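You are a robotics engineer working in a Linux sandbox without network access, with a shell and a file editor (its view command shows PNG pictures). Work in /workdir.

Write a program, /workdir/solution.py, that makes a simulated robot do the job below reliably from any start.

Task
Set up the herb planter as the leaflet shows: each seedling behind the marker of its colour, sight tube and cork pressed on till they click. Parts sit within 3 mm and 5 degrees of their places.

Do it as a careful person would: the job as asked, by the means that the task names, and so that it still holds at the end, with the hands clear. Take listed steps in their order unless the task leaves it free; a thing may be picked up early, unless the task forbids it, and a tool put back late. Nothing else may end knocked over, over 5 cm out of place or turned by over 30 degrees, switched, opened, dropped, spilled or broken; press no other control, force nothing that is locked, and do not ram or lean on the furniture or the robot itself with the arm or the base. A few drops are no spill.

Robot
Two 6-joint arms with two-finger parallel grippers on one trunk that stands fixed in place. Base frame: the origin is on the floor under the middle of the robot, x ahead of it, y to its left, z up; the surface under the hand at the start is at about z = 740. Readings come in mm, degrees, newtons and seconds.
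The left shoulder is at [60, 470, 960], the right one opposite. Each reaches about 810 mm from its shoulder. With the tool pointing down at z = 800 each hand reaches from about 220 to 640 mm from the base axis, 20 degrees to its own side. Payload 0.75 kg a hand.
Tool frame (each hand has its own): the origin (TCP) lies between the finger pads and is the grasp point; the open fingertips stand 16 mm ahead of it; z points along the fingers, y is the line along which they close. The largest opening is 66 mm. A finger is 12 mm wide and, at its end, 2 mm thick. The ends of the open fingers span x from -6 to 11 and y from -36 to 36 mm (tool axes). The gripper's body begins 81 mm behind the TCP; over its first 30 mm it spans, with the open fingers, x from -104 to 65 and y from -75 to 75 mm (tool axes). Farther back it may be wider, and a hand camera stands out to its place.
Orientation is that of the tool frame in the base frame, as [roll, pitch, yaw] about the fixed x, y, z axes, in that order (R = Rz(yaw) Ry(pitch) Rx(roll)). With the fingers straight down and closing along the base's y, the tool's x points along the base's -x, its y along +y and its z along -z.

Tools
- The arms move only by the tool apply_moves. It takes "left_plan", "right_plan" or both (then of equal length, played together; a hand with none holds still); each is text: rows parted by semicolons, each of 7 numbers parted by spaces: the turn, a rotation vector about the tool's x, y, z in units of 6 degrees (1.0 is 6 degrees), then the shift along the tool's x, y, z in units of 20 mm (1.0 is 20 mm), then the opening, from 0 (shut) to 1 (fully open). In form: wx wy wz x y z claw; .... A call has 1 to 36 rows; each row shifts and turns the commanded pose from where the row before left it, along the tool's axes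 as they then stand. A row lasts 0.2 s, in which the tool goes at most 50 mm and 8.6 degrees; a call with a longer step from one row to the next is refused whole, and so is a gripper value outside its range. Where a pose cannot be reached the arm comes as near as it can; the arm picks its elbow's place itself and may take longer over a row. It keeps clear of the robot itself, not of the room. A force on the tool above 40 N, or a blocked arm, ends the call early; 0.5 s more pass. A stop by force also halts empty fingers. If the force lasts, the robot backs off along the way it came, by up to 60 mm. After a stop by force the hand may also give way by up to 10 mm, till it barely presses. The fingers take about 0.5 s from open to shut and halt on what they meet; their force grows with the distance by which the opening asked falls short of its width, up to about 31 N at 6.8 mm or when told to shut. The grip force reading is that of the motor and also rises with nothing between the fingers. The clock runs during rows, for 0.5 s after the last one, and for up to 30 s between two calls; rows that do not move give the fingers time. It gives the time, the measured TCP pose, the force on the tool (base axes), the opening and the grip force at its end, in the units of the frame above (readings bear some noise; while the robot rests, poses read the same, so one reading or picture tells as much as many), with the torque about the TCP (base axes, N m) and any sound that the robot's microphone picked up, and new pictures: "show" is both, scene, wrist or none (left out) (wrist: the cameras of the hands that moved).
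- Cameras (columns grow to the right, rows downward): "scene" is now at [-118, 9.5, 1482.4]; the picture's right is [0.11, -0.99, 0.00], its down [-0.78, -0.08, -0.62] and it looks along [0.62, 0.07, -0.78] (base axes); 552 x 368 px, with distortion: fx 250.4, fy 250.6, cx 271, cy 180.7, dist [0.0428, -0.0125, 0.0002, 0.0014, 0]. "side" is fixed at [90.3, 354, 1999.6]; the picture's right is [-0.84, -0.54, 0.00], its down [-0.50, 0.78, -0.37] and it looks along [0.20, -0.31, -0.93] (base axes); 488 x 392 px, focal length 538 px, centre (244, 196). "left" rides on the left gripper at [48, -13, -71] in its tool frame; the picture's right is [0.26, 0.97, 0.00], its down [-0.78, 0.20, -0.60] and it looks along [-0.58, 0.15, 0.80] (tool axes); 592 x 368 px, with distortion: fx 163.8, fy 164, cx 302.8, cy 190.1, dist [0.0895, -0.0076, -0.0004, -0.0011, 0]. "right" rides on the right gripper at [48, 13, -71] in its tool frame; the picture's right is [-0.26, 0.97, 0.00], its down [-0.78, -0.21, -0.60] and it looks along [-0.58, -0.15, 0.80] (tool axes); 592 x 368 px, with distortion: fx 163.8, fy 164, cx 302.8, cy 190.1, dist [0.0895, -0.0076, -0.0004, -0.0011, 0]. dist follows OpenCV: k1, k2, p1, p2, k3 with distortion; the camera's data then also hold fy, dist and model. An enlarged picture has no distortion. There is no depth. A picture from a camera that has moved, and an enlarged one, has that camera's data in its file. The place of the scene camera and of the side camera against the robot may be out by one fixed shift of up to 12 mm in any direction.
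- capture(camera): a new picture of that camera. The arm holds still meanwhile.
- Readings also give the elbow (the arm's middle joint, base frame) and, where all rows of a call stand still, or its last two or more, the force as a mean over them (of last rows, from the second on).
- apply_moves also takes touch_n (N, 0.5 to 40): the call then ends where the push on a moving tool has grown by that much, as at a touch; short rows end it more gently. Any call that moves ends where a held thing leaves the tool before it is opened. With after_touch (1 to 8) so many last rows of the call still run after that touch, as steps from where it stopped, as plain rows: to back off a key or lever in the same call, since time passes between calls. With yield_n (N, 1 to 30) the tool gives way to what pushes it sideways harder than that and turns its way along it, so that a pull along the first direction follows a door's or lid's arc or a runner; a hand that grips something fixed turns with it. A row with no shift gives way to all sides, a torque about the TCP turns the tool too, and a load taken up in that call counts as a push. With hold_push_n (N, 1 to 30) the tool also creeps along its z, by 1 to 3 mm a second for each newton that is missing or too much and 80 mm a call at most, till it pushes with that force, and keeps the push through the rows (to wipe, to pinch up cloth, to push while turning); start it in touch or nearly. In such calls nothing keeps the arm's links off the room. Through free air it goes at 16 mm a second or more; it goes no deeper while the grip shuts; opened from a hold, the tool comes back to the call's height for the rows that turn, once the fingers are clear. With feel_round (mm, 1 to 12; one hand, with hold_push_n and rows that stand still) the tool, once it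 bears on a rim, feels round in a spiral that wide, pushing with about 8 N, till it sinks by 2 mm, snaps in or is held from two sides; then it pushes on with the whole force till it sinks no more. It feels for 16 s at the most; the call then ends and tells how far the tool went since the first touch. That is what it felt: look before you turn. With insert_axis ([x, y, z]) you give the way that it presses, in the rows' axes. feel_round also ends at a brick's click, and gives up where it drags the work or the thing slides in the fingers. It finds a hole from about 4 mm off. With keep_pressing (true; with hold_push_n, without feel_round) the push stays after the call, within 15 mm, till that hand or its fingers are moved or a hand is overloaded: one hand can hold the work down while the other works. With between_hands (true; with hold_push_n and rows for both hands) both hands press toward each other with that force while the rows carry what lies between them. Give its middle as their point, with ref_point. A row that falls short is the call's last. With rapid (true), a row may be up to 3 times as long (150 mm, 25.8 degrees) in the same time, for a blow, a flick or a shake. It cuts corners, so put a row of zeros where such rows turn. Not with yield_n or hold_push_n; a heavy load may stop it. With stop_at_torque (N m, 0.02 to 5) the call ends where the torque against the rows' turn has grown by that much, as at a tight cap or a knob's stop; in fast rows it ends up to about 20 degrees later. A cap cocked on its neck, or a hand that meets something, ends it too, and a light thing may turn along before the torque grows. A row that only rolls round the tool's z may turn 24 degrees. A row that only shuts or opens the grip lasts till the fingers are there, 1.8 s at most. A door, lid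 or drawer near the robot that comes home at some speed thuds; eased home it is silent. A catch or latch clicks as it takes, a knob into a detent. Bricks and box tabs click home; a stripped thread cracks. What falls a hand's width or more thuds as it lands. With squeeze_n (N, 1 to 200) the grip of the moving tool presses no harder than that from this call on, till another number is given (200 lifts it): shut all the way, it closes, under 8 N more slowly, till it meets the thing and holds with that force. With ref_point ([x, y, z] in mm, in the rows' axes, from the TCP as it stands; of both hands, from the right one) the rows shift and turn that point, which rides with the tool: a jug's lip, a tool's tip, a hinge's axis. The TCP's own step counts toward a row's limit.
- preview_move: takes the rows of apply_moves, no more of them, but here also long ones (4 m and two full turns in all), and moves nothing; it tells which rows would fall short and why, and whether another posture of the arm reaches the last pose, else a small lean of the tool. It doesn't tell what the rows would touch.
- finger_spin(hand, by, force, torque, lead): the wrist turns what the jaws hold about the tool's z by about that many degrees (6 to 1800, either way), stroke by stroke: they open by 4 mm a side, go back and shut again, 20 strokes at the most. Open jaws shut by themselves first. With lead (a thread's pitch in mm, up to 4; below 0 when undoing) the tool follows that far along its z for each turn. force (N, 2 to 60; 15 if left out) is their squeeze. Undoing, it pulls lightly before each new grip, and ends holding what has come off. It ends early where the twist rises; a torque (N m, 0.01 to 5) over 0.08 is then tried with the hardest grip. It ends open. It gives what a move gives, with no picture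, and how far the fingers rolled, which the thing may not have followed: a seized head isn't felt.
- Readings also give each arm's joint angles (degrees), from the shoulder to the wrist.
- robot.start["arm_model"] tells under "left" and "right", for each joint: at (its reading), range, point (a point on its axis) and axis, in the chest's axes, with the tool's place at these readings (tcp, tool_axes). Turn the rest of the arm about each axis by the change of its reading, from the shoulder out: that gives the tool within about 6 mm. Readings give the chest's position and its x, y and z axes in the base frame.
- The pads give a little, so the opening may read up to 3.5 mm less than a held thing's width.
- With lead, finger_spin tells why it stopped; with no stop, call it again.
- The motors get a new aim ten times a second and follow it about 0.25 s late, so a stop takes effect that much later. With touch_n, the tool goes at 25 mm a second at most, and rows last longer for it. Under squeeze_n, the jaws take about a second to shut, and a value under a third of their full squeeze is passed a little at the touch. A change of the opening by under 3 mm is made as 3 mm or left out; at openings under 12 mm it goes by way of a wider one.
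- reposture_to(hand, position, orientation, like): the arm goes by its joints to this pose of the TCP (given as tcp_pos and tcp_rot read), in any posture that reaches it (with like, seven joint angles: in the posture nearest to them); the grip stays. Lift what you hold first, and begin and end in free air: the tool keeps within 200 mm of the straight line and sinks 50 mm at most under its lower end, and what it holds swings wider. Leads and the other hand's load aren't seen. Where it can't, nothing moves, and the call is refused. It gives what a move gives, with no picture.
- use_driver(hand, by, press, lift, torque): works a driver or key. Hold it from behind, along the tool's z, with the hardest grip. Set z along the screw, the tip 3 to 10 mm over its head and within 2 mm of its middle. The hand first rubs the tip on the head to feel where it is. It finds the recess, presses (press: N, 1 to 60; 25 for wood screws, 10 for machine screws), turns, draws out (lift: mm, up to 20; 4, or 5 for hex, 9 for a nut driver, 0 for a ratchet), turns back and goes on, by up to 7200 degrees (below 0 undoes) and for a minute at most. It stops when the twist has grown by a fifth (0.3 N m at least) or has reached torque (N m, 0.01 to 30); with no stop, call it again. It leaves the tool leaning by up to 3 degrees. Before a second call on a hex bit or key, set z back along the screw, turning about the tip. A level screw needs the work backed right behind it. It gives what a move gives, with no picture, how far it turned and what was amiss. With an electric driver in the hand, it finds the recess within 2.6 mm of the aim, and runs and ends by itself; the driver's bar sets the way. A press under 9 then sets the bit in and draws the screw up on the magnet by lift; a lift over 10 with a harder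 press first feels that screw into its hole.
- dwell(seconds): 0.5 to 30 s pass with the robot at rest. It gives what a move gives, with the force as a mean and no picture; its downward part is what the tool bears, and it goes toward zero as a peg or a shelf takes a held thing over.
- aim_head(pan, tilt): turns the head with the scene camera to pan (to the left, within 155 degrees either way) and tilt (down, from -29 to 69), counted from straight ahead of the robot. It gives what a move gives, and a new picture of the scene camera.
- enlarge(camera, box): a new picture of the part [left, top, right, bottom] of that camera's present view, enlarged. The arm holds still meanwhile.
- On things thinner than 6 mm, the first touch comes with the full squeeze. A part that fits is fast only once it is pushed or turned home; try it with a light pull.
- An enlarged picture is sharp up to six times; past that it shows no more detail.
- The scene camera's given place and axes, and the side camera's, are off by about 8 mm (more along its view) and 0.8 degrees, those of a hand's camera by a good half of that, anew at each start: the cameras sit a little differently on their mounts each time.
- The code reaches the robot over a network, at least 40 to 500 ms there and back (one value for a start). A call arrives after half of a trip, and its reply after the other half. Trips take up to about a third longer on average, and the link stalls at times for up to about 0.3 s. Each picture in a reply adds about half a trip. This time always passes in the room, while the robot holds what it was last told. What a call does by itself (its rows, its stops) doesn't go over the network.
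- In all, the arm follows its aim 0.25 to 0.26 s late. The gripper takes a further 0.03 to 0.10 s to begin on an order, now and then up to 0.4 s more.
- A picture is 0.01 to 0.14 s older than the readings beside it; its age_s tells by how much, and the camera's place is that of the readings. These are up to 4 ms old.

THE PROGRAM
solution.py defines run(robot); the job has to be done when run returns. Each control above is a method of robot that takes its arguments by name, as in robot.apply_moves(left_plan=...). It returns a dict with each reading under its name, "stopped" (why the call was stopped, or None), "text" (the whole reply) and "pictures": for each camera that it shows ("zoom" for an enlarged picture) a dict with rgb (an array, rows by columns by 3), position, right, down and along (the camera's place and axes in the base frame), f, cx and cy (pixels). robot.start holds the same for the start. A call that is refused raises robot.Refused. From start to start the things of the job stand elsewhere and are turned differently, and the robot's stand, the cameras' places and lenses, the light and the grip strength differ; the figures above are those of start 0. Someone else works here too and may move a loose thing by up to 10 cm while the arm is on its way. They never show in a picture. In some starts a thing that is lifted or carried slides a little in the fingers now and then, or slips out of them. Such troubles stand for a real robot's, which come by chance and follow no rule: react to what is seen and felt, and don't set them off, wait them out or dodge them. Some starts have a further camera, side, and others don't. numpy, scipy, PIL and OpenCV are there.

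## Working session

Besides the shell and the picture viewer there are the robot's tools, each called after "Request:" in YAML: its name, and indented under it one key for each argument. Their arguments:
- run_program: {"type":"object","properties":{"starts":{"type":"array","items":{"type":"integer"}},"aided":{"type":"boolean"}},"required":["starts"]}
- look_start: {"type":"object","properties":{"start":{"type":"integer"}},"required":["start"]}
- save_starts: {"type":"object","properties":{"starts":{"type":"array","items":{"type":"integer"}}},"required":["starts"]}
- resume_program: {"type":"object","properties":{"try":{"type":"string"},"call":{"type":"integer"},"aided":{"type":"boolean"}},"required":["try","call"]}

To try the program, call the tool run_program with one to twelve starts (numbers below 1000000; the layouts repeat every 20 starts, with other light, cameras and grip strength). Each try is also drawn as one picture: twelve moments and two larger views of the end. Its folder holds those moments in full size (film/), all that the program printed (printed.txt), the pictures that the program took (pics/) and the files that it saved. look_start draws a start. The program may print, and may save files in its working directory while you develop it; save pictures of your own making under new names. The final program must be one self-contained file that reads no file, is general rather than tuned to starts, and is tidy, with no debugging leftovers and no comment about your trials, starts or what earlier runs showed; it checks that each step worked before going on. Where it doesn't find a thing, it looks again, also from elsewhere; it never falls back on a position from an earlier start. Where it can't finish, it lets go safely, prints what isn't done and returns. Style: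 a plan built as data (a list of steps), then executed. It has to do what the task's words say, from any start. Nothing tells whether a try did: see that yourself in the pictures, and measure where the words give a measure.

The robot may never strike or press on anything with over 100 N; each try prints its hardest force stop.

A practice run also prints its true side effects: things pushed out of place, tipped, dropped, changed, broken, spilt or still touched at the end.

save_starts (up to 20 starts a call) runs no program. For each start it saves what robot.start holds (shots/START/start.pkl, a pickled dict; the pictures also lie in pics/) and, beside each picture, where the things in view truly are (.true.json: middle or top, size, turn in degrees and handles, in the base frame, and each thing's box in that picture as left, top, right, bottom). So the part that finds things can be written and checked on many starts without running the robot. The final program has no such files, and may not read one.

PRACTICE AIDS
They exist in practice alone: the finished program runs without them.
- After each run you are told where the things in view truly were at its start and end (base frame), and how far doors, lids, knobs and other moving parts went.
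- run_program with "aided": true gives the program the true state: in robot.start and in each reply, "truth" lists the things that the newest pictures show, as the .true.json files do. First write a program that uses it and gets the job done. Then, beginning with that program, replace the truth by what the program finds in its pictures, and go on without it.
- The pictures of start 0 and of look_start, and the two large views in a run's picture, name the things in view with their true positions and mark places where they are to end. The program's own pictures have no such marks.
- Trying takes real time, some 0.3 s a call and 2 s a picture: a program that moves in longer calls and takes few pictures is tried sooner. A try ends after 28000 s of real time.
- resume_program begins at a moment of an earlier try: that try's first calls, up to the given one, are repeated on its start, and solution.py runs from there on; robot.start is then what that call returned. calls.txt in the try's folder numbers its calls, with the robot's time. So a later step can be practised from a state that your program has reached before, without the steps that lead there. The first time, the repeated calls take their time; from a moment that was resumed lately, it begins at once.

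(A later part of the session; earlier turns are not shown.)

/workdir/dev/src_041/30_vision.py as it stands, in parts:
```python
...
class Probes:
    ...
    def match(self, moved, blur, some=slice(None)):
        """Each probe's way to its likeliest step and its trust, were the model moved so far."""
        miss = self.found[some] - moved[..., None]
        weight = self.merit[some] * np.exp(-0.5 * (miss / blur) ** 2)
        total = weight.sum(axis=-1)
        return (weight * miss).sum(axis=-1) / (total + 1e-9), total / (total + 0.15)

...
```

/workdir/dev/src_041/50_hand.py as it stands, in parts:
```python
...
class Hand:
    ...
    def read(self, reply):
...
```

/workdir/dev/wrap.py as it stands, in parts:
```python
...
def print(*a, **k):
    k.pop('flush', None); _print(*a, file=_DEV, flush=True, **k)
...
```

Request:
run_program:
  starts: [412,413,414,415,416,417,418,419,420,421,426,430]

```text
start 412: the program ran to its end; ended at 1089 s after 666 calls; force stops 0; side effects: none; picture: runs/041_start412/film.png
truly, at the start (base frame, mm): level float middle [440.0, 245.0, 785.0], turned -90.0 degrees; bamboo deck middle [444.0, 45.0, 763.0], turned -90.0 degrees; slotted plant pot middle [355.0, 240.0, 771.0], turned -90.0 degrees; basil seedling middle [355.0, -73.0, 790.0], turned -90.0 degrees; basil marker middle [580.0, -160.0, 779.0], turned -90.0 degrees; slotted plant pot middle [355.0, 157.0, 771.0], turned -90.0 degrees; chives seedling middle [355.0, -143.0, 797.0], turned -90.0 degrees; chives marker middle [440.0, -160.0, 779.0], turned -90.0 degrees; slotted plant pot middle [355.0, 74.0, 771.0], turned -90.0 degrees; parsley seedling middle [355.0, -3.0, 787.0], turned -90.0 degrees; parsley marker middle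 [510.0, -160.0, 779.0], turned -90.0 degrees; clear sight tube middle [585.0, 245.0, 774.0], turned -90.0 degrees; cork stopper middle [515.0, 247.0, 765.0], turned -90.0 degrees; breakfast tray middle [488.0, 444.0, 756.0], turned -90.0 degrees; blue planter trough middle [553.0, 45.0, 777.0], turned -90.0 degrees; potting board middle [480.0, 45.0, 754.0], turned -90.0 degrees
truly, at the end (base frame, mm): level float middle [560.0, 168.0, 792.0], turned -86.0 degrees; bamboo deck middle [559.0, 46.0, 807.0], turned -90.0 degrees; slotted plant pot middle [560.0, 116.0, 805.0], turned -138.0 degrees; basil seedling middle [560.0, 116.0, 828.0], turned -93.0 degrees; basil marker middle [515.0, 115.0, 807.0], turned -91.0 degrees; slotted plant pot middle [559.0, 45.0, 805.0], turned -137.0 degrees; chives seedling middle [560.0, 46.0, 835.0], turned -44.0 degrees; chives marker middle [516.0, 45.0, 807.0], turned -90.0 degrees; slotted plant pot middle [560.0, -24.0, 805.0], turned -51.0 degrees; parsley seedling middle [560.0, -23.0, 825.0], turned -62.0 degrees; parsley marker middle [516.0, -25.0, 807.0], turned -89.0 degrees; clear sight tube middle [559.0, 169.0, 835.0], turned -99.0 degrees; cork stopper middle [560.0, -77.0, 813.0], turned -169.0 degrees; green index cap middle [362.0, -452.0, 747.0], turned -90.0 degrees; red index cap middle [362.0, -512.0, 747.0], turned -90.0 degrees; knurled gland nut middle [383.0, -275.0, 747.0], turned -90.0 degrees
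Trouble: the deck does not sit in its place
The planter is set up.

start 413: the program ran to its end; ended at 1158 s after 619 calls; force stops 0; side effects: none; picture: runs/041_start413/film.png
truly, at the start (base frame, mm): level float middle [390.0, 145.0, 785.0], turned -90.0 degrees; bamboo deck middle [394.0, -55.0, 763.0], turned -90.0 degrees; slotted plant pot middle [305.0, 140.0, 771.0], turned -90.0 degrees; basil seedling middle [305.0, -173.0, 790.0], turned -90.0 degrees; basil marker middle [530.0, -260.0, 779.0], turned -90.0 degrees; slotted plant pot middle [305.0, 57.0, 771.0], turned -90.0 degrees; chives seedling middle [305.0, -243.0, 797.0], turned -90.0 degrees; chives marker middle [390.0, -260.0, 779.0], turned -90.0 degrees; slotted plant pot middle [305.0, -26.0, 771.0], turned -90.0 degrees; parsley seedling middle [305.0, -103.0, 787.0], turned -90.0 degrees; parsley marker middle [460.0, -260.0, 779.0], turned -90.0 degrees; clear sight tube middle [535.0, 145.0, 774.0], turned -90.0 degrees; cork stopper middle [465.0, 147.0, 765.0], turned -90.0 degrees; potting board middle [430.0, -55.0, 754.0], turned -90.0 degrees; blue planter trough middle [503.0, -55.0, 777.0], turned -90.0 degrees; knurled gland nut middle [333.0, -375.0, 747.0], turned -90.0 degrees
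truly, at the end (base frame, mm): level float middle [510.0, 68.0, 792.0], turned -90.0 degrees; bamboo deck middle [510.0, -56.0, 807.0], turned -90.0 degrees; slotted plant pot middle [510.0, 13.0, 805.0], turned -111.0 degrees; basil seedling middle [510.0, 13.0, 828.0], turned -94.0 degrees; basil marker middle [466.0, 15.0, 807.0], turned -91.0 degrees; slotted plant pot middle [510.0, -56.0, 805.0], turned -109.0 degrees; chives seedling middle [510.0, -56.0, 835.0], turned -44.0 degrees; chives marker middle [466.0, -56.0, 807.0], turned -90.0 degrees; slotted plant pot middle [511.0, -125.0, 805.0], turned -90.0 degrees; parsley seedling middle [511.0, -125.0, 825.0], turned -105.0 degrees; parsley marker middle [466.0, -126.0, 807.0], turned -90.0 degrees; clear sight tube middle [509.0, 67.0, 835.0], turned -99.0 degrees; cork stopper middle [510.0, -179.0, 813.0], turned -125.0 degrees; knurled gland nut middle [333.0, -375.0, 747.0], turned -90.0 degrees; knurled gland nut middle [402.0, -375.0, 747.0], turned -90.0 degrees; green index cap middle [312.0, -552.0, 747.0], turned -90.0 degrees
The planter is set up.

start 414: the program ran to its end; ended at 919 s after 615 calls; force stops 0; side effects: none; picture: runs/041_start414/film.png
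truly, at the start (base frame, mm): level float middle [390.0, 95.0, 785.0], turned -90.0 degrees; bamboo deck middle [394.0, -105.0, 763.0], turned -90.0 degrees; slotted plant pot middle [305.0, 90.0, 771.0], turned -90.0 degrees; basil seedling middle [305.0, -223.0, 790.0], turned -90.0 degrees; basil marker middle [530.0, -310.0, 779.0], turned -90.0 degrees; slotted plant pot middle [305.0, 7.0, 771.0], turned -90.0 degrees; chives seedling middle [305.0, -293.0, 797.0], turned -90.0 degrees; chives marker middle [390.0, -310.0, 779.0], turned -90.0 degrees; slotted plant pot middle [305.0, -76.0, 771.0], turned -90.0 degrees; parsley seedling middle [305.0, -153.0, 787.0], turned -90.0 degrees; parsley marker middle [460.0, -310.0, 779.0], turned -90.0 degrees; clear sight tube middle [535.0, 95.0, 774.0], turned -90.0 degrees; cork stopper middle [465.0, 97.0, 765.0], turned -90.0 degrees; gauze strainer middle [534.0, -422.0, 768.0], turned -90.0 degrees; knurled gland nut middle [402.0, -425.0, 747.0], turned -90.0 degrees; knurled gland nut middle [471.0, -425.0, 747.0], turned -90.0 degrees
truly, at the end (base frame, mm): level float middle [512.0, 18.0, 792.0], turned -108.0 degrees; bamboo deck middle [512.0, -104.0, 807.0], turned -90.0 degrees; slotted plant pot middle [512.0, -33.0, 805.0], turned -111.0 degrees; basil seedling middle [513.0, -33.0, 828.0], turned -35.0 degrees; basil marker middle [467.0, -34.0, 807.0], turned -90.0 degrees; slotted plant pot middle [512.0, -104.0, 805.0], turned -85.0 degrees; chives seedling middle [513.0, -104.0, 835.0], turned -105.0 degrees; chives marker middle [466.0, -105.0, 807.0], turned -91.0 degrees; slotted plant pot middle [512.0, -173.0, 805.0], turned -100.0 degrees; parsley seedling middle [512.0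, -173.0, 825.0], turned -106.0 degrees; parsley marker middle [466.0, -174.0, 807.0], turned -90.0 degrees; clear sight tube middle [512.0, 19.0, 835.0], turned -101.0 degrees; cork stopper middle [512.0, -227.0, 813.0], turned -20.0 degrees; knurled gland nut middle [333.0, -425.0, 747.0], turned -90.0 degrees; knurled gland nut middle [402.0, -425.0, 747.0], turned -90.0 degrees; breakfast tray middle [438.0, 294.0, 756.0], turned -90.0 degrees
Trouble: the parsley seedling has slipped out of the right hand
The planter is set up.

start 415: the program ran to its end; ended at 1079 s after 578 calls; force stops 0; side effects: none; picture: runs/041_start415/film.png
truly, at the start (base frame, mm): level float middle [390.0, 195.0, 785.0], turned -90.0 degrees; bamboo deck middle [394.0, -5.0, 763.0], turned -90.0 degrees; slotted plant pot middle [305.0, 190.0, 771.0], turned -90.0 degrees; basil seedling middle [305.0, -123.0, 790.0], turned -90.0 degrees; basil marker middle [530.0, -210.0, 779.0], turned -90.0 degrees; slotted plant pot middle [305.0, 107.0, 771.0], turned -90.0 degrees; chives seedling middle [305.0, -193.0, 797.0], turned -90.0 degrees; chives marker middle [390.0, -210.0, 779.0], turned -90.0 degrees; slotted plant pot middle [305.0, 24.0, 771.0], turned -90.0 degrees; parsley seedling middle [305.0, -53.0, 787.0], turned -90.0 degrees; parsley marker middle [460.0, -210.0, 779.0], turned -90.0 degrees; clear sight tube middle [535.0, 195.0, 774.0], turned -90.0 degrees; cork stopper middle [465.0, 197.0, 765.0], turned -90.0 degrees; potting board middle [430.0, -5.0, 754.0], turned -90.0 degrees; blue planter trough middle [503.0, -5.0, 777.0], turned -90.0 degrees; knurled gland nut middle [333.0, -325.0, 747.0], turned -90.0 degrees
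truly, at the end (base frame, mm): level float middle [511.0, 118.0, 792.0], turned -90.0 degrees; bamboo deck middle [510.0, -5.0, 807.0], turned -90.0 degrees; slotted plant pot middle [511.0, 64.0, 805.0], turned -130.0 degrees; basil seedling middle [510.0, 64.0, 828.0], turned -85.0 degrees; basil marker middle [466.0, 65.0, 807.0], turned -90.0 degrees; slotted plant pot middle [510.0, -6.0, 805.0], turned -110.0 degrees; chives seedling middle [511.0, -6.0, 835.0], turned -48.0 degrees; chives marker middle [465.0, -6.0, 807.0], turned -91.0 degrees; slotted plant pot middle [510.0, -75.0, 805.0], turned -100.0 degrees; parsley seedling middle [510.0, -75.0, 825.0], turned -115.0 degrees; parsley marker middle [465.0, -75.0, 807.0], turned -90.0 degrees; clear sight tube middle [511.0, 118.0, 835.0], turned -99.0 degrees; cork stopper middle [509.0, -128.0, 813.0], turned -166.0 degrees; knurled gland nut middle [333.0, -325.0, 747.0], turned -90.0 degrees; green index cap middle [312.0, -502.0, 747.0], turned -90.0 degrees; knurled gland nut middle [402.0, -325.0, 747.0], turned -90.0 degrees
The planter is set up.

start 416: the program ran to its end; ended at 1074 s after 703 calls; force stops 0; side effects: none; picture: runs/041_start416/film.png
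truly, at the start (base frame, mm): level float middle [440.0, 145.0, 785.0], turned -90.0 degrees; bamboo deck middle [444.0, -55.0, 763.0], turned -90.0 degrees; slotted plant pot middle [355.0, 140.0, 771.0], turned -90.0 degrees; basil seedling middle [355.0, -173.0, 790.0], turned -90.0 degrees; basil marker middle [580.0, -260.0, 779.0], turned -90.0 degrees; slotted plant pot middle [355.0, 57.0, 771.0], turned -90.0 degrees; chives seedling middle [355.0, -243.0, 797.0], turned -90.0 degrees; chives marker middle [440.0, -260.0, 779.0], turned -90.0 degrees; slotted plant pot middle [355.0, -26.0, 771.0], turned -90.0 degrees; parsley seedling middle [355.0, -103.0, 787.0], turned -90.0 degrees; parsley marker middle [510.0, -260.0, 779.0], turned -90.0 degrees; clear sight tube middle [585.0, 145.0, 774.0], turned -90.0 degrees; cork stopper middle [515.0, 147.0, 765.0], turned -90.0 degrees; potting board middle [480.0, -55.0, 754.0], turned -90.0 degrees; blue planter trough middle [553.0, -55.0, 777.0], turned -90.0 degrees; knurled gland nut middle [383.0, -375.0, 747.0], turned -90.0 degrees
truly, at the end (base frame, mm): level float middle [560.0, 68.0, 792.0], turned -80.0 degrees; bamboo deck middle [560.0, -55.0, 807.0], turned -90.0 degrees; slotted plant pot middle [559.0, 16.0, 805.0], turned -113.0 degrees; basil seedling middle [559.0, 16.0, 828.0], turned -96.0 degrees; basil marker middle [516.0, 15.0, 807.0], turned -89.0 degrees; slotted plant pot middle [560.0, -55.0, 805.0], turned -113.0 degrees; chives seedling middle [560.0, -55.0, 835.0], turned -172.0 degrees; chives marker middle [516.0, -55.0, 807.0], turned -90.0 degrees; slotted plant pot middle [560.0, -125.0, 805.0], turned -89.0 degrees; parsley seedling middle [561.0, -126.0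, 825.0], turned -116.0 degrees; parsley marker middle [516.0, -125.0, 807.0], turned -90.0 degrees; clear sight tube middle [560.0, 68.0, 835.0], turned -90.0 degrees; cork stopper middle [560.0, -178.0, 813.0], turned -156.0 degrees; knurled gland nut middle [383.0, -375.0, 747.0], turned -90.0 degrees; knurled gland nut middle [452.0, -375.0, 747.0], turned -90.0 degrees; green index cap middle [362.0, -552.0, 747.0], turned -90.0 degrees
Trouble: the left camera does not show the deck where it was
Trouble: the deck does not go into its place
The planter is set up.

start 417: the program ran to its end; ended at 1018 s after 612 calls; force stops 0; side effects: none; picture: runs/041_start417/film.png
truly, at the start (base frame, mm): level float middle [390.0, 195.0, 785.0], turned -90.0 degrees; bamboo deck middle [394.0, -5.0, 763.0], turned -90.0 degrees; slotted plant pot middle [305.0, 190.0, 771.0], turned -90.0 degrees; basil seedling middle [305.0, -123.0, 790.0], turned -90.0 degrees; basil marker middle [530.0, -210.0, 779.0], turned -90.0 degrees; slotted plant pot middle [305.0, 107.0, 771.0], turned -90.0 degrees; chives seedling middle [305.0, -193.0, 797.0], turned -90.0 degrees; chives marker middle [390.0, -210.0, 779.0], turned -90.0 degrees; slotted plant pot middle [305.0, 24.0, 771.0], turned -90.0 degrees; parsley seedling middle [305.0, -53.0, 787.0], turned -90.0 degrees; parsley marker middle [460.0, -210.0, 779.0], turned -90.0 degrees; clear sight tube middle [535.0, 195.0, 774.0], turned -90.0 degrees; cork stopper middle [465.0, 197.0, 765.0], turned -90.0 degrees; potting board middle [430.0, -5.0, 754.0], turned -90.0 degrees; blue planter trough middle [503.0, -5.0, 777.0], turned -90.0 degrees; knurled gland nut middle [333.0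, -325.0, 747.0], turned -90.0 degrees
truly, at the end (base frame, mm): level float middle [509.0, 118.0, 792.0], turned -90.0 degrees; bamboo deck middle [510.0, -6.0, 807.0], turned -90.0 degrees; slotted plant pot middle [509.0, 64.0, 805.0], turned -118.0 degrees; basil seedling middle [510.0, 64.0, 828.0], turned -84.0 degrees; basil marker middle [466.0, 65.0, 807.0], turned -89.0 degrees; slotted plant pot middle [510.0, -6.0, 805.0], turned -99.0 degrees; chives seedling middle [511.0, -7.0, 835.0], turned -45.0 degrees; chives marker middle [465.0, -6.0, 807.0], turned -90.0 degrees; slotted plant pot middle [511.0, -75.0, 805.0], turned -90.0 degrees; parsley seedling middle [511.0, -74.0, 825.0], turned -114.0 degrees; parsley marker middle [465.0, -76.0, 807.0], turned -90.0 degrees; clear sight tube middle [509.0, 117.0, 835.0], turned -100.0 degrees; cork stopper middle [511.0, -129.0, 813.0], turned -157.0 degrees; knurled gland nut middle [333.0, -325.0, 747.0], turned -90.0 degrees; green index cap middle [312.0, -502.0, 747.0], turned -90.0 degrees; knurled gland nut middle [402.0, -325.0, 747.0], turned -90.0 degrees
Trouble: the deck has slipped out of the left hand
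Trouble: the right camera does not show the pot where it was
The planter is set up.

start 418: the program ran to its end; ended at 887 s after 629 calls; force stops 0; side effects: none; picture: runs/041_start418/film.png
truly, at the start (base frame, mm): level float middle [390.0, 95.0, 785.0], turned -90.0 degrees; bamboo deck middle [394.0, -105.0, 763.0], turned -90.0 degrees; slotted plant pot middle [305.0, 90.0, 771.0], turned -90.0 degrees; basil seedling middle [305.0, -223.0, 790.0], turned -90.0 degrees; basil marker middle [530.0, -310.0, 779.0], turned -90.0 degrees; slotted plant pot middle [305.0, 7.0, 771.0], turned -90.0 degrees; chives seedling middle [305.0, -293.0, 797.0], turned -90.0 degrees; chives marker middle [390.0, -310.0, 779.0], turned -90.0 degrees; slotted plant pot middle [305.0, -76.0, 771.0], turned -90.0 degrees; parsley seedling middle [305.0, -153.0, 787.0], turned -90.0 degrees; parsley marker middle [460.0, -310.0, 779.0], turned -90.0 degrees; clear sight tube middle [535.0, 95.0, 774.0], turned -90.0 degrees; cork stopper middle [465.0, 97.0, 765.0], turned -90.0 degrees; potting board middle [430.0, -105.0, 754.0], turned -90.0 degrees; blue planter trough middle [503.0, -105.0, 777.0], turned -90.0 degrees; breakfast tray middle [438.0, 294.0, 756.0], turned -90.0 degrees
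truly, at the end (base frame, mm): level float middle [514.0, 17.0, 792.0], turned -103.0 degrees; bamboo deck middle [513.0, -105.0, 807.0], turned -91.0 degrees; slotted plant pot middle [514.0, -35.0, 805.0], turned -111.0 degrees; basil seedling middle [514.0, -35.0, 828.0], turned -28.0 degrees; basil marker middle [469.0, -35.0, 807.0], turned -90.0 degrees; slotted plant pot middle [514.0, -104.0, 805.0], turned -111.0 degrees; chives seedling middle [514.0, -104.0, 835.0], turned -56.0 degrees; chives marker middle [468.0, -104.0, 807.0], turned -90.0 degrees; slotted plant pot middle [512.0, -176.0, 805.0], turned -91.0 degrees; parsley seedling middle [512.0, -176.0, 825.0], turned -107.0 degrees; parsley marker middle [468.0, -174.0, 807.0], turned -91.0 degrees; clear sight tube middle [515.0, 18.0, 835.0], turned -101.0 degrees; cork stopper middle [511.0, -228.0, 813.0], turned -40.0 degrees; knurled gland nut middle [333.0, -425.0, 747.0], turned -90.0 degrees; knurled gland nut middle [402.0, -425.0, 747.0], turned -90.0 degrees; knurled gland nut middle [471.0, -425.0, 747.0], turned -90.0 degrees
The planter is set up.

start 419: the program ran to its end; ended at 1130 s after 709 calls; force stops 0; side effects: none; picture: runs/041_start419/film.png
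truly, at the start (base frame, mm): level float middle [440.0, 195.0, 785.0], turned -90.0 degrees; bamboo deck middle [444.0, -5.0, 763.0], turned -90.0 degrees; slotted plant pot middle [355.0, 190.0, 771.0], turned -90.0 degrees; basil seedling middle [355.0, -123.0, 790.0], turned -90.0 degrees; basil marker middle [580.0, -210.0, 779.0], turned -90.0 degrees; slotted plant pot middle [355.0, 107.0, 771.0], turned -90.0 degrees; chives seedling middle [355.0, -193.0, 797.0], turned -90.0 degrees; chives marker middle [440.0, -210.0, 779.0], turned -90.0 degrees; slotted plant pot middle [355.0, 24.0, 771.0], turned -90.0 degrees; parsley seedling middle [355.0, -53.0, 787.0], turned -90.0 degrees; parsley marker middle [510.0, -210.0, 779.0], turned -90.0 degrees; clear sight tube middle [585.0, 195.0, 774.0], turned -90.0 degrees; cork stopper middle [515.0, 197.0, 765.0], turned -90.0 degrees; knurled gland nut middle [383.0, -325.0, 747.0], turned -90.0 degrees; potting board middle [480.0, -5.0, 754.0], turned -90.0 degrees; knurled gland nut middle [452.0, -325.0, 747.0], turned -90.0 degrees
truly, at the end (base frame, mm): level float middle [561.0, 118.0, 792.0], turned -90.0 degrees; bamboo deck middle [560.0, -7.0, 807.0], turned -90.0 degrees; slotted plant pot middle [561.0, 63.0, 805.0], turned -62.0 degrees; basil seedling middle [561.0, 63.0, 828.0], turned -91.0 degrees; basil marker middle [516.0, 64.0, 807.0], turned -91.0 degrees; slotted plant pot middle [560.0, -6.0, 805.0], turned -90.0 degrees; chives seedling middle [560.0, -7.0, 835.0], turned -54.0 degrees; chives marker middle [516.0, -6.0, 807.0], turned -90.0 degrees; slotted plant pot middle [560.0, -76.0, 805.0], turned -90.0 degrees; parsley seedling middle [560.0, -75.0, 825.0],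 turned -65.0 degrees; parsley marker middle [516.0, -75.0, 807.0], turned -90.0 degrees; clear sight tube middle [561.0, 116.0, 835.0], turned -98.0 degrees; cork stopper middle [560.0, -130.0, 813.0], turned -156.0 degrees; green index cap middle [362.0, -502.0, 747.0], turned -90.0 degrees; knurled gland nut middle [383.0, -325.0, 747.0], turned -90.0 degrees; red index cap middle [362.0, -562.0, 747.0], turned -90.0 degrees
Trouble: the left camera does not show the deck where it was
The planter is set up.

start 420: the program ran to its end; ended at 1130 s after 598 calls; force stops 0; side effects: none; picture: runs/041_start420/film.png
truly, at the start (base frame, mm): level float middle [390.0, 195.0, 785.0], turned -90.0 degrees; bamboo deck middle [394.0, -5.0, 763.0], turned -90.0 degrees; slotted plant pot middle [305.0, 190.0, 771.0], turned -90.0 degrees; basil seedling middle [305.0, -123.0, 790.0], turned -90.0 degrees; basil marker middle [530.0, -210.0, 779.0], turned -90.0 degrees; slotted plant pot middle [305.0, 107.0, 771.0], turned -90.0 degrees; chives seedling middle [305.0, -193.0, 797.0], turned -90.0 degrees; chives marker middle [390.0, -210.0, 779.0], turned -90.0 degrees; slotted plant pot middle [305.0, 24.0, 771.0], turned -90.0 degrees; parsley seedling middle [305.0, -53.0, 787.0], turned -90.0 degrees; parsley marker middle [460.0, -210.0, 779.0], turned -90.0 degrees; clear sight tube middle [535.0, 195.0, 774.0], turned -90.0 degrees; cork stopper middle [465.0, 197.0, 765.0], turned -90.0 degrees; potting board middle [430.0, -5.0, 754.0], turned -90.0 degrees; blue planter trough middle [503.0, -5.0, 777.0], turned -90.0 degrees; knurled gland nut middle [333.0, -325.0, 747.0], turned -90.0 degrees
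truly, at the end (base frame, mm): level float middle [511.0, 118.0, 792.0], turned -100.0 degrees; bamboo deck middle [511.0, -5.0, 807.0], turned -90.0 degrees; slotted plant pot middle [510.0, 66.0, 805.0], turned -139.0 degrees; basil seedling middle [510.0, 66.0, 828.0], turned -84.0 degrees; basil marker middle [467.0, 66.0, 807.0], turned -90.0 degrees; slotted plant pot middle [510.0, -5.0, 805.0], turned -107.0 degrees; chives seedling middle [510.0, -5.0, 835.0], turned -18.0 degrees; chives marker middle [467.0, -4.0, 807.0], turned -89.0 degrees; slotted plant pot middle [511.0, -74.0, 805.0], turned -98.0 degrees; parsley seedling middle [511.0, -74.0, 825.0], turned -115.0 degrees; parsley marker middle [467.0, -75.0, 807.0], turned -90.0 degrees; clear sight tube middle [510.0, 118.0, 835.0], turned -89.0 degrees; cork stopper middle [511.0, -128.0, 813.0], turned -165.0 degrees; knurled gland nut middle [333.0, -325.0, 747.0], turned -90.0 degrees; green index cap middle [312.0, -502.0, 747.0], turned -90.0 degrees; knurled gland nut middle [402.0, -325.0, 747.0], turned -90.0 degrees
The planter is set up.

start 421: the program ran to its end; ended at 820 s after 554 calls; force stops 0; side effects: none; picture: runs/041_start421/film.png
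truly, at the start (base frame, mm): level float middle [390.0, 195.0, 785.0], turned -90.0 degrees; bamboo deck middle [394.0, -5.0, 763.0], turned -90.0 degrees; slotted plant pot middle [305.0, 190.0, 771.0], turned -90.0 degrees; basil seedling middle [305.0, -123.0, 790.0], turned -90.0 degrees; basil marker middle [530.0, -210.0, 779.0], turned -90.0 degrees; slotted plant pot middle [305.0, 107.0, 771.0], turned -90.0 degrees; chives seedling middle [305.0, -193.0, 797.0], turned -90.0 degrees; chives marker middle [390.0, -210.0, 779.0], turned -90.0 degrees; slotted plant pot middle [305.0, 24.0, 771.0], turned -90.0 degrees; parsley seedling middle [305.0, -53.0, 787.0], turned -90.0 degrees; parsley marker middle [460.0, -210.0, 779.0], turned -90.0 degrees; clear sight tube middle [535.0, 195.0, 774.0], turned -90.0 degrees; cork stopper middle [465.0, 197.0, 765.0], turned -90.0 degrees; potting board middle [430.0, -5.0, 754.0], turned -90.0 degrees; blue planter trough middle [503.0, -5.0, 777.0], turned -90.0 degrees; knurled gland nut middle [333.0, -325.0, 747.0], turned -90.0 degrees
truly, at the end (base frame, mm): level float middle [510.0, 118.0, 792.0], turned -90.0 degrees; bamboo deck middle [510.0, -6.0, 807.0], turned -90.0 degrees; slotted plant pot middle [510.0, 65.0, 805.0], turned -144.0 degrees; basil seedling middle [510.0, 66.0, 828.0], turned -88.0 degrees; basil marker middle [466.0, 65.0, 807.0], turned -88.0 degrees; slotted plant pot middle [510.0, -6.0, 805.0], turned -112.0 degrees; chives seedling middle [510.0, -7.0, 835.0], turned -34.0 degrees; chives marker middle [465.0, -4.0, 807.0], turned -90.0 degrees; slotted plant pot middle [509.0, -76.0, 805.0], turned -101.0 degrees; parsley seedling middle [509.0, -76.0, 825.0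], turned -102.0 degrees; parsley marker middle [465.0, -75.0, 807.0], turned -89.0 degrees; clear sight tube middle [509.0, 117.0, 835.0], turned -91.0 degrees; cork stopper middle [510.0, -129.0, 813.0], turned -179.0 degrees; knurled gland nut middle [333.0, -325.0, 747.0], turned -90.0 degrees; green index cap middle [312.0, -502.0, 747.0], turned -90.0 degrees; knurled gland nut middle [402.0, -325.0, 747.0], turned -90.0 degrees
The planter is set up.

start 426: the program ran to its end; ended at 1156 s after 652 calls; force stops 0; side effects: none; picture: runs/041_start426/film.png
truly, at the start (base frame, mm): level float middle [490.0, 245.0, 785.0], turned -90.0 degrees; bamboo deck middle [494.0, 45.0, 763.0], turned -90.0 degrees; slotted plant pot middle [405.0, 240.0, 771.0], turned -90.0 degrees; basil seedling middle [405.0, -73.0, 790.0], turned -90.0 degrees; basil marker middle [630.0, -160.0, 779.0], turned -90.0 degrees; slotted plant pot middle [405.0, 157.0, 771.0], turned -90.0 degrees; chives seedling middle [405.0, -143.0, 797.0], turned -90.0 degrees; chives marker middle [490.0, -160.0, 779.0], turned -90.0 degrees; slotted plant pot middle [405.0, 74.0, 771.0], turned -90.0 degrees; parsley seedling middle [405.0, -3.0, 787.0], turned -90.0 degrees; parsley marker middle [560.0, -160.0, 779.0], turned -90.0 degrees; clear sight tube middle [635.0, 245.0, 774.0], turned -90.0 degrees; cork stopper middle [565.0, 247.0, 765.0], turned -90.0 degrees; knurled gland nut middle [433.0, -275.0, 747.0], turned -90.0 degrees; knurled gland nut middle [502.0, -275.0, 747.0], turned -90.0 degrees; knurled gland nut middle [571.0, -275.0, 747.0], turned -90.0 degrees
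truly, at the end (base frame, mm): level float middle [610.0, 168.0, 792.0], turned -85.0 degrees; bamboo deck middle [610.0, 45.0, 807.0], turned -90.0 degrees; slotted plant pot middle [609.0, 115.0, 805.0], turned -72.0 degrees; basil seedling middle [610.0, 115.0, 828.0], turned -95.0 degrees; basil marker middle [566.0, 115.0, 807.0], turned -89.0 degrees; slotted plant pot middle [611.0, 45.0, 805.0], turned -170.0 degrees; chives seedling middle [611.0, 44.0, 835.0], turned -45.0 degrees; chives marker middle [566.0, 45.0, 807.0], turned -90.0 degrees; slotted plant pot middle [610.0, -25.0, 805.0], turned -51.0 degrees; parsley seedling middle [609.0, -25.0, 825.0], turned -44.0 degrees; parsley marker middle [566.0, -24.0, 807.0], turned -89.0 degrees; clear sight tube middle [610.0, 168.0, 835.0], turned -90.0 degrees; cork stopper middle [610.0, -78.0, 813.0], turned -164.0 degrees; green index cap middle [412.0, -452.0, 747.0], turned -90.0 degrees; red index cap middle [412.0, -512.0, 747.0], turned -90.0 degrees; knurled gland nut middle [433.0, -275.0, 747.0], turned -90.0 degrees
Trouble: the left camera does not show the pot where it was
The planter is set up.

start 430: the program ran to its end; ended at 963 s after 656 calls; force stops 0; side effects: none; picture: runs/041_start430/film.png
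truly, at the start (base frame, mm): level float middle [440.0, 245.0, 785.0], turned -90.0 degrees; bamboo deck middle [444.0, 45.0, 763.0], turned -90.0 degrees; slotted plant pot middle [355.0, 240.0, 771.0], turned -90.0 degrees; basil seedling middle [355.0, -73.0, 790.0], turned -90.0 degrees; basil marker middle [580.0, -160.0, 779.0], turned -90.0 degrees; slotted plant pot middle [355.0, 157.0, 771.0], turned -90.0 degrees; chives seedling middle [355.0, -143.0, 797.0], turned -90.0 degrees; chives marker middle [440.0, -160.0, 779.0], turned -90.0 degrees; slotted plant pot middle [355.0, 74.0, 771.0], turned -90.0 degrees; parsley seedling middle [355.0, -3.0, 787.0], turned -90.0 degrees; parsley marker middle [510.0, -160.0, 779.0], turned -90.0 degrees; clear sight tube middle [585.0, 245.0, 774.0], turned -90.0 degrees; cork stopper middle [515.0, 247.0, 765.0], turned -90.0 degrees; potting board middle [480.0, 45.0, 754.0], turned -90.0 degrees; knurled gland nut middle [383.0, -275.0, 747.0], turned -90.0 degrees; blue planter trough middle [553.0, 45.0, 777.0], turned -90.0 degrees
truly, at the end (base frame, mm): level float middle [560.0, 168.0, 792.0], turned -91.0 degrees; bamboo deck middle [559.0, 46.0, 807.0], turned -90.0 degrees; slotted plant pot middle [559.0, 116.0, 805.0], turned -133.0 degrees; basil seedling middle [558.0, 116.0, 828.0], turned -80.0 degrees; basil marker middle [516.0, 115.0, 807.0], turned -90.0 degrees; slotted plant pot middle [559.0, 46.0, 805.0], turned -41.0 degrees; chives seedling middle [559.0, 45.0, 835.0], turned -40.0 degrees; chives marker middle [515.0, 46.0, 807.0], turned -89.0 degrees; slotted plant pot middle [559.0, -24.0, 805.0], turned -50.0 degrees; parsley seedling middle [559.0, -23.0, 825.0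], turned -63.0 degrees; parsley marker middle [515.0, -25.0, 807.0], turned -90.0 degrees; clear sight tube middle [559.0, 169.0, 835.0], turned -101.0 degrees; cork stopper middle [559.0, -77.0, 813.0], turned -166.0 degrees; green index cap middle [362.0, -452.0, 747.0], turned -90.0 degrees; red index cap middle [362.0, -512.0, 747.0], turned -90.0 degrees; knurled gland nut middle [383.0, -275.0, 747.0], turned -90.0 degrees
The planter is set up.
```

View /workdir/runs/041_start418/film.png

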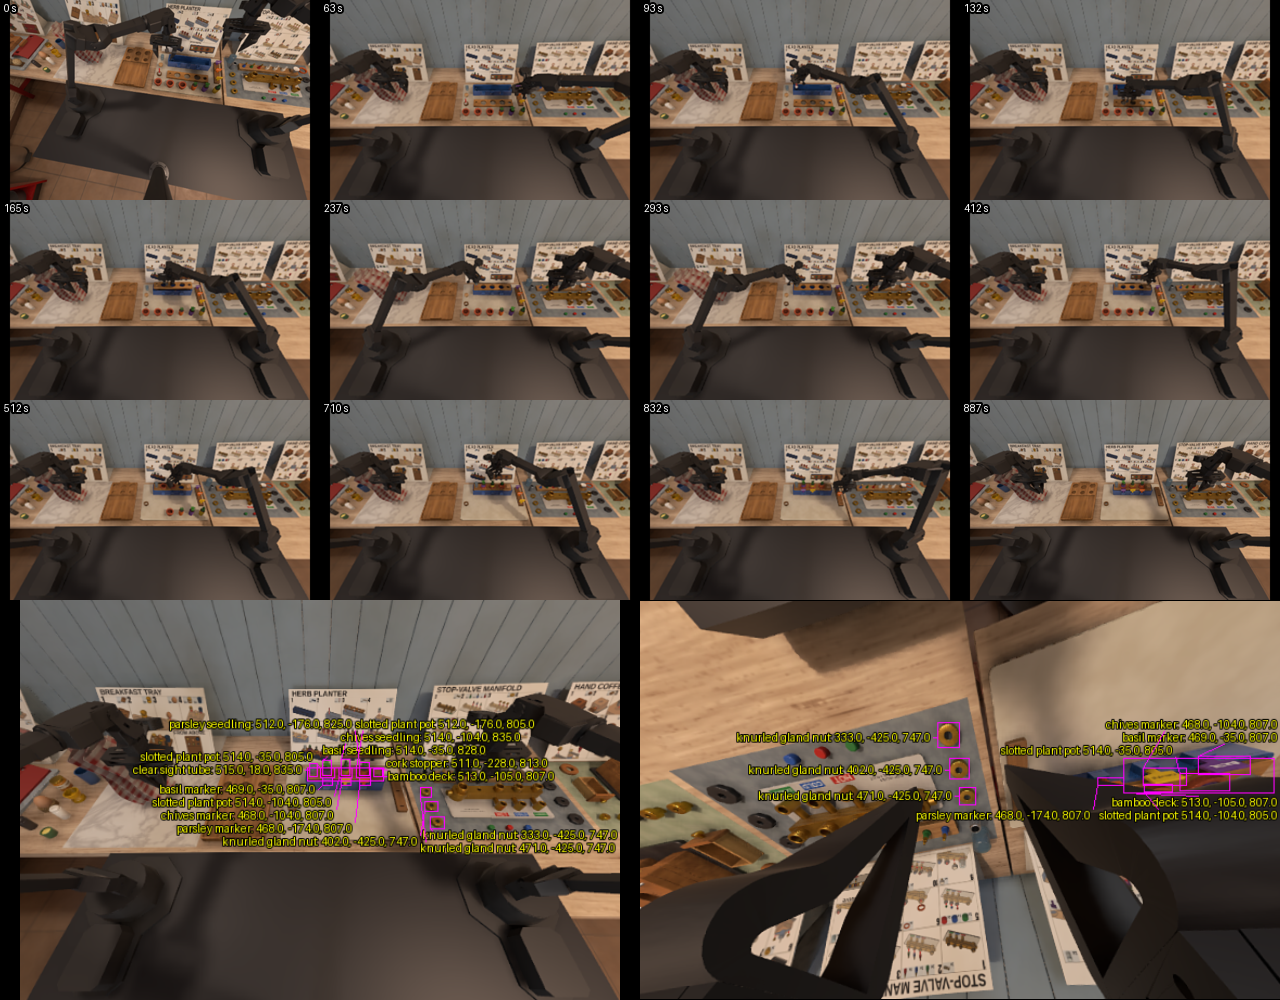

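```bash
cd /workdir; ls runs/041_start418 runs/041_start418/film; cat runs/041_start418/printed.txt; cat dev/fin.py
```

```text
runs/041_start418:
calls.txt
film
film.png
pics
printed.txt
solution.py

runs/041_start418/film:
00_0s.png
01_63s.png
02_93s.png
03_132s.png
04_165s.png
05_237s.png
06_293s.png
07_412s.png
08_512s.png
09_710s.png
10_832s.png
11_887s.png
The planter is set up.
import glob,sys,re,ast,numpy as np
for d in sorted(sum((glob.glob('/workdir/runs/'+a) for a in sys.argv[1:]),[])):
    T=[]
    for l in open(d+'/dev.txt').read().split('\n')[-30:]:
        m=re.match(r'([a-z ]+) (\[.*?\]) (\S+) (\S+) (\[.*\])',l)
        if m: T.append((m[1],np.array(ast.literal_eval(m[2])),float(m[3]),float(m[4])))
    dk=[t for t in T if 'deck' in t[0]]
    if not dk: continue
    dk=dk[-1]; out=''
    for n,c,y,t in T:
        r=c-dk[1]
        if 'marker' in n: out+=' | %s %+.0f %+.0f y%+.0f t%.0f'%(n[:2],r[0]+44.5,(r[1]+35)%70-35,(y-dk[2]+90)%180-90,t)
        if 'seedling' in n: out+=' | S %+.0f %+.0f t%.0f'%(r[0],(r[1]+35)%70-35,t)
    print(d[-12:],out)
```

```bash
cd /workdir; cat > dev/drift.py <<'E'
import glob,sys,re,ast,numpy as np
SH={**dict.fromkeys((0,1,2,4,5,7,15,17),(0,0)),**dict.fromkeys((3,9,13),(0,-50)),14:(0,-100),18:(0,-100),8:(50,-50),16:(50,-50),11:(50,0),19:(50,0),10:(50,50),12:(50,50),6:(100,50)}
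for d in sorted(sum((glob.glob('/workdir/runs/'+a) for a in sys.argv[1:]),[])):
    try: L=open(d+'/dev.txt').read().split('\n')
    except OSError: continue
    n=int(d.split('start')[-1]); dk=None
    for l in L[-30:]:
        m=re.match(r'bamboo deck (\[.*?\]) (\S+)',l)
        if m: dk=np.array(ast.literal_eval(m[1])),float(m[2])
    if dk is None: continue
    off=dk[0][:2]-(510,-5)-SH[n%20]
    if np.hypot(*off)>=2 or abs(dk[1]+90)>=1: print(d[14:],n%20,off,dk[1]+90)
    else: print(d[14:],n%20,'ok') if 0 else None
E
python3 dev/drift.py '032*' '036*' '037*' '039*' '040*'; ls -d runs/032* runs/036* runs/037* runs/039* runs/040* | wc -l; cat dev/wrap.py
```

```text
032_start190 10 [-2.  0.] 0.0
036_start246 6 [-1.  1.] -1.0
036_start254 14 [2. 0.] 0.0
039_start331 11 [-3.  2.] -1.0
039_start366 6 [-9. -4.] -2.0
36


# ======================= development only =======================
import pickle, time, traceback, os, glob, json
np.set_printoptions(precision=1, suppress=True, linewidth=220)
LOG, TRUTH, CALLS = [], {}, [0]
_DEV = open('dev.txt', 'w'); _print = print
def print(*a, **k):
    k.pop('flush', None); _print(*a, file=_DEV, flush=True, **k)
OPT = json.load(open('/workdir/dev/opt.json')) if os.path.exists('/workdir/dev/opt.json') else {}
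_rd = Hand.read
def _r2(s, reply): _rd(s, reply); s.force = np.array(reply[s.side + '_contact_force'])
Hand.read = _r2
DROP = {}
class Spy:
    def __init__(s, robot): s._r = robot; s.start = robot.start; s.Refused = robot.Refused; s.t = 0
    def __getattr__(s, name):
        def call(**k):
            CALLS[0] += 1
            cut = DROP.pop('cut', None) if name == 'apply_moves' else None
            if cut:
                key = cut[0] + '_plan'; rows = [q.split() for q in k[key].split(';')]; n0 = OPT.get('row0', 1); n = min(n0 + int(cut[1] * (min(len(rows), OPT.get('rows', 99) + 1) - n0)), len(rows) - 1)
                for q in rows[n:]: q[6] = '%.3f' % min(1, (cut[2] + 9) / 66)
                k[key] = '; '.join(' '.join(q) for q in rows[:n + 3])
            r = getattr(s._r, name)(**k); s.t = r.get('t', s.t)
            if cut: r = dict(r); r['stopped'] = 'forced drop'; r[cut[0] + '_finger_gap'] = 0.0; say('FORCED DROP at row', n, 'of', len(rows))
            for p in (r.get('pictures') or {}).values(): p['call'] = CALLS[0]
            if r.get('truth'): TRUTH['now'] = r['truth']
            extra = [l for l in r['text'].split('\n') if not l.startswith(('left', 'right', 'chest', 't:', 'head')) and name == 'apply_moves']
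            if extra: print('      #%d' % CALLS[0], extra)
            return r
        return call
def say(*a): print('#%d' % CALLS[0], *a, flush=True)
_vinit = View.__init__
def _vi(s, picture, mount=None): _vinit(s, picture, mount); s.call = picture.get('call')
View.__init__ = _vi
NAMES = {id(k.shape): n for n, k in KINDS.items()}
LAST = {}
_frun = Fit.run
def _fr(s, views, reaches):
    before, b0 = [b.pose for b in s.bodies], s.bearer
    _frun(s, views, reaches)
    e = dict(calls=[v.call for v in views], mount=views[0].mount, bearer=b0, start=s.start, slack=s.slacks[0], reaches=reaches, out=(s.bearer, s.doubt), truth=TRUTH.get('now'), tag=LAST.get('tag'), gap=LAST.get('gap'),
             bodies=[dict(name=NAMES.get(id(b.shape)), before=p, start=b.start, pose=b.pose, slack=b.slack, rides=b.rides, used=b.used, pivot=b.pivot[:3, 3], seen=b.seen, support=b.support) for b, p in zip(s.bodies, before)])
    if reaches in ((2, 2), (30, 10, 5, 3)) or len(views) > 1: LOG.append(e)
    if LAST.get('tag'):
        if reaches not in ((2, 2), (30, 10, 5, 3)):
            LAST['n'] = LAST.get('n', 0) + 1
            return s
        t = 'fit%d %s d=%s %.2f' % (LAST.pop('n', 0), LAST['tag'], step_between(s.start, s.bearer), s.support)
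        for b, q in zip(s.bodies, e['bodies']):
            if b.rides and b.used or q['name'] and q['name'] == LAST.get('focus') and np.allclose(b.start, LAST.get('fpose')):
                t += ' | %s %s %d/%.2f' % (q['name'], -b.way_back(), b.seen, b.support)
            elif q['name'] and b.seen > 20 and b.support < 0.35: t += ' | ?%s %d/%.2f' % (q['name'], b.seen, b.support)
        say('   ', t)
    return s
Fit.run = _fr
def wrap(cls, name, before=None, after=None):
    f = getattr(cls, name)
    def g(s, *a, **k):
        if before: before(s, *a, **k)
        try: return f(s, *a, **k)
        finally:
            if after: after(s, *a, **k)
    setattr(cls, name, g)
def _lb(s, hand, focus=None, *a, **k): LAST.update(tag=hand.side, gap=hand.gap, focus=focus and focus.name, fpose=focus.pose if focus else np.eye(4))
def _la(s, hand, *a, **k):
    LAST['tag'] = None
    if LAST.get('put') and s.bench.placed(LAST['put'][1].base):
        part, step, spin = LAST['put']
        P = hand.pose @ hand.hold if hand.part else part.pose
        if P is not None: say('      off', step_between(spin, inverse(s.bench.seat(step)) @ P), 'gap', hand.gap, 'F', hand.force)
wrap(Job, 'look', _lb, _la)
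wrap(Job, 'calibrate', lambda s, h: LAST.update(tag='cal ' + h.side, gap=60, focus=None, fpose=np.eye(4)), lambda s, h: (LAST.update(tag=None), say('calibrated', h.side, h.mount[:3, 3], LAST.get('sharp'), 'true-read', step_between(h.read_pose, h.pose))))
_fm = find_mount
def find_mount(*a):
    r = _fm(*a); LAST['sharp'] = '%.2f' % r[1]; return r
def _desc(T): return 'h%.0f t%.0f' % (np.degrees(np.arctan2(-T[0, 1], T[1, 1])), np.degrees(np.arccos(-T[2, 2])))
wrap(Job, 'fetch', lambda s, part, grip: say('FETCH', part.name, part.pose[:3, 3], 'lean %.0f' % lean_of(part.pose), grip.hand.side, _desc(part.pose @ grip.tool), 't', s.robot.t))
wrap(Job, 'put', lambda s, h, step, spin: (LAST.update(put=(h.part, step, spin)), say('PUT', step.name, step.at if step.name == 'stop' else '', 'gap', h.gap, _desc(s.bench.seat(step) @ spin @ inverse(h.hold)))), lambda s, *a: LAST.update(put=None))
def _mapped(p): return '%s %s lean %.0f toward %.0f roll %.0f' % (p.name, carry(p.pose, p.kind.shape.middle), lean_of(p.pose), np.degrees(np.arctan2(p.pose[1, 2], p.pose[0, 2])), np.degrees(np.arcsin(p.pose[2, 1])))
wrap(Job, 'scout', lambda s, p: say('SCOUT', p.name), lambda s, p: p.pose is not None and say('SCOUTED', _mapped(p), 'trough', s.bench.trough.pose[:3, 3]))
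wrap(Job, 'dislodge', lambda s, p: say('DISLODGE', _mapped(p)))
wrap(Job, 'grasp', lambda s, p, g: tumbled(p.pose) and say('   GRASP', g.hand.side, _desc(p.pose @ g.tool), 'pad', carry(g.tool, PAD), 'width %.1f' % g.width))
_tr = Bench.trial
def _t2(s, part, view, camera, masks, frame, slack, reaches):
    tag, LAST['tag'] = LAST.get('tag'), None
    r = _tr(s, part, view, camera, masks, frame, slack, reaches); LAST['tag'] = tag; LAST.setdefault('trials', []).append((round(float(r[0]), 2), round(lean_of(r[1])), 'a' if slack is ASKEW else 'r')); return r
Bench.trial = _t2
SEARCH = []
def _logged(name):
    f0 = getattr(Bench, name)
    def g(s, part, view, camera, *a):
        LAST['trials'] = []
        if len(a) > 1:
            f = io.BytesIO(); _P(f).dump(dict(what=name, bench=s, part=part, view=view, camera=camera, masks=a[0], area=a[1], call=CALLS[0], truth=TRUTH.get('now'))); SEARCH.append(f.getvalue()); pickle.dump(SEARCH, open('search.pkl', 'wb'))
        r = f0(s, part, view, camera, *a)
        if CALLS[0] > 7: say('  ', name, part.name, ' '.join('%s/%d%s' % t for t in sorted(LAST['trials'])[::-1][:4]), np.array(r).round().tolist() if name == 'clues' else '')
        return r
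    setattr(Bench, name, g)
for _n in ('search', 'clues', 'examine'): _logged(_n)
wrap(Job, 'press', lambda s, part: say('PRESS', part.name))
def _lu(s, goal, point):
    lv = carry(goal, point)[2]
    say('      line_up %d' % (CALLS[0] - LAST['c']), step_between(goal @ pose(point), s.gauge.pose(s.dipped(s.mean_angles, point, lv)) @ pose(point)), 'up %.1f' % (carry(s.pose, point)[2] - lv)); LAST['goal'] = goal
wrap(Hand, 'line_up', lambda s, *a: LAST.update(c=CALLS[0]), _lu)
wrap(Hand, 'sink', lambda s, *a: LAST.update(c=CALLS[0]), lambda s, point, h, d=0: say('      sink %d' % (CALLS[0] - LAST['c']), step_between(LAST['goal'] @ pose(point), s.pose @ pose(point)), 'F', s.force))
wrap(Hand, 'set_fingers', None, lambda s, o, **k: o == 0 and say('      shut', s.gap))
wrap(Hand, 'push', None, lambda s, goal, point, force: say('      push', force, step_between(goal @ pose(point), s.pose @ pose(point)), 'F', s.force))
def _sv(s, *a):
    e = LOG[-1] if LOG else {}
    say('survey missing', [p.name for p in s.parts if p.pose is None], ' '.join('%s %.2f' % (b['name'].replace('seedling', 's').replace('marker', 'm'), b['support']) for b in e.get('bodies', ()) if b['name'] and b['support'] < 0.65))
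    for q in TRUTH.get('now') or ():
        if q['tilt'] > 5 and q['centre'][2] < 950: print('   TILTED', q['name'], q['centre'], q['yaw'], q['tilt'])
    for p in s.known():
        if tumbled(p.pose): print('   MAPPED', p.name, carry(p.pose, p.kind.shape.middle), 'lean %.0f toward %.0f' % (lean_of(p.pose), np.degrees(np.arctan2(p.pose[1, 2], p.pose[0, 2]))), 'trough', s.trough.pose[:3, 3])
wrap(Bench, 'survey', None, _sv)
import io, sys, re
JOINT = []
_cmd = Hand.command
def _c(s, aims, rest=1, **k):
    f, names = sys._getframe(1), []
    while f and len(names) < 5:
        if f.f_code.co_name not in ('g', '<lambda>'): names.append(f.f_code.co_name)
        f = f.f_back
    e = dict(call=CALLS[0] + 1, side=s.side, by=names, part=s.part and s.part.name, aim0=s.aim, q0=s.angles, aims=list(aims), strain=s.strain, sag=s.sag, friction=s.friction, hold=s.hold, F0=s.force)
    if s.part and DROP.get('now') and names[1] == 'travel':
        DROP['now'] = False; DROP['cut'] = (s.side, DROP['rng'].uniform(), s.held_gap)
    try: _cmd(s, aims, rest, **k)
    except Trouble:
        if s.part and not s.holds: say('SLIP', s.part.name, 'at', (s.pose @ s.hold)[:3, 3], 'from', s.part.last[:3, 3], names[1:4], 'F', s.force)
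        raise
    finally:
        e.update(aim=s.aim, q=s.angles, F=s.force, pose=s.pose, J=s.slopes(s.angles, s.hold[:3, 3] if s.part else PAD)); JOINT.append(e)
Hand.command = _c
class _P(pickle.Pickler):
    def persistent_id(s, o):
        if isinstance(o, Spy): return ('robot', 0)
        if isinstance(o, Kind): return ('kind', [n for n, k in KINDS.items() if k is o][0])
        if isinstance(o, Step) and o in PLAN: return ('step', PLAN.index(o))
        if isinstance(o, type) and globals().get(o.__name__) is o and o.__module__ == Job.__module__: return ('cls', o.__name__)
class _U(pickle.Unpickler):
    def persistent_load(s, p): return {'robot': lambda: LAST['robot'], 'kind': lambda: KINDS[p[1]], 'step': lambda: PLAN[p[1]], 'cls': lambda: globals()[p[1]]}[p[0]]()
STATES = {}
def _dump(s, *a):
    f = io.BytesIO(); _P(f).dump(s.__dict__); STATES[CALLS[0]] = f.getvalue()
    pickle.dump(STATES, open('states.pkl', 'wb'))
wrap(Job, 'advance', _dump)
_jinit = Job.__init__
def _time_of(r, c): return [float(re.findall(r'[0-9.]+', l)[1]) for l in open('/workdir/runs/%s/calls.txt' % r) if l.split()[0] == str(c)][0]
def _ji(s, robot):
    LAST['robot'] = robot
    if OPT.get('resume'):
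        r, c = min(OPT['resume'], key=lambda q: abs(_time_of(*q) - robot.start['t'])); CALLS[0] = c; print('resumed', r, c, OPT)
        s.__dict__.update(_U(io.BytesIO(pickle.load(open('/workdir/runs/%s/states.pkl' % r, 'rb'))[c])).load())
    else: _jinit(s, robot)
Job.__init__ = _ji
def _succ(action, *args):
    try: action(*args)
    except Exception as e:
        print('Trouble:', e) if isinstance(e, (Trouble, LAST['robot'].Refused)) else print('CRASH', traceback.format_exc())
        return False
    return True
Job.succeeds = staticmethod(_succ)
_run = run
def run(robot):
    t = time.time()
    if OPT.get('steps'):
        _co = Job.carry_out
        Job.carry_out = lambda s, step: _co(s, step) if PLAN.index(step) in OPT['steps'] else True
    if OPT.get('drops'):
        rng = DROP['rng'] = np.random.default_rng(int(abs(robot.start['left_tcp_pos'][0] * robot.start['right_tcp_pos'][1]) * 10) + OPT.get('seed', 0))
        pool = OPT.get('pool') or range(len(PLAN)); chosen = set(rng.choice(pool, OPT['drops'], replace=False)); _co2, gone = Job.carry_out, set()
        def _co3(s, step):
            n = PLAN.index(step)
            if n in gone or s.bench.board.pose is not None and not any(p.name == step.kind and (not p.step or p.step is step) for p in s.bench.parts) or s.bench.board.pose is not None and not s.bench.placed(step.base): return True
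            DROP['now'] = n in chosen; chosen.discard(n)
            if not _co2(s, step):
                say('STEP FAILED', step.name); gone.add(n); s.succeeds(s.put_back); s.bench.parts = [p for p in s.bench.parts if p.pose is not None and (lean_of(p.pose) < 2 or p.name != step.kind)]; s.succeeds(s.recover)
            return True
        Job.carry_out = _co3
    try: _run(Spy(robot))
    except Exception: print(traceback.format_exc())
    for q in TRUTH.get('now') or (): print(q['name'], q['centre'], q['yaw'], q['tilt'], q['foot_top_z'])
    pickle.dump(LOG, open('log.pkl', 'wb')); pickle.dump(JOINT, open('joint.pkl', 'wb'))
    say('END real %.0fs cpu %.0fs' % (time.time() - t, time.process_time()))
```

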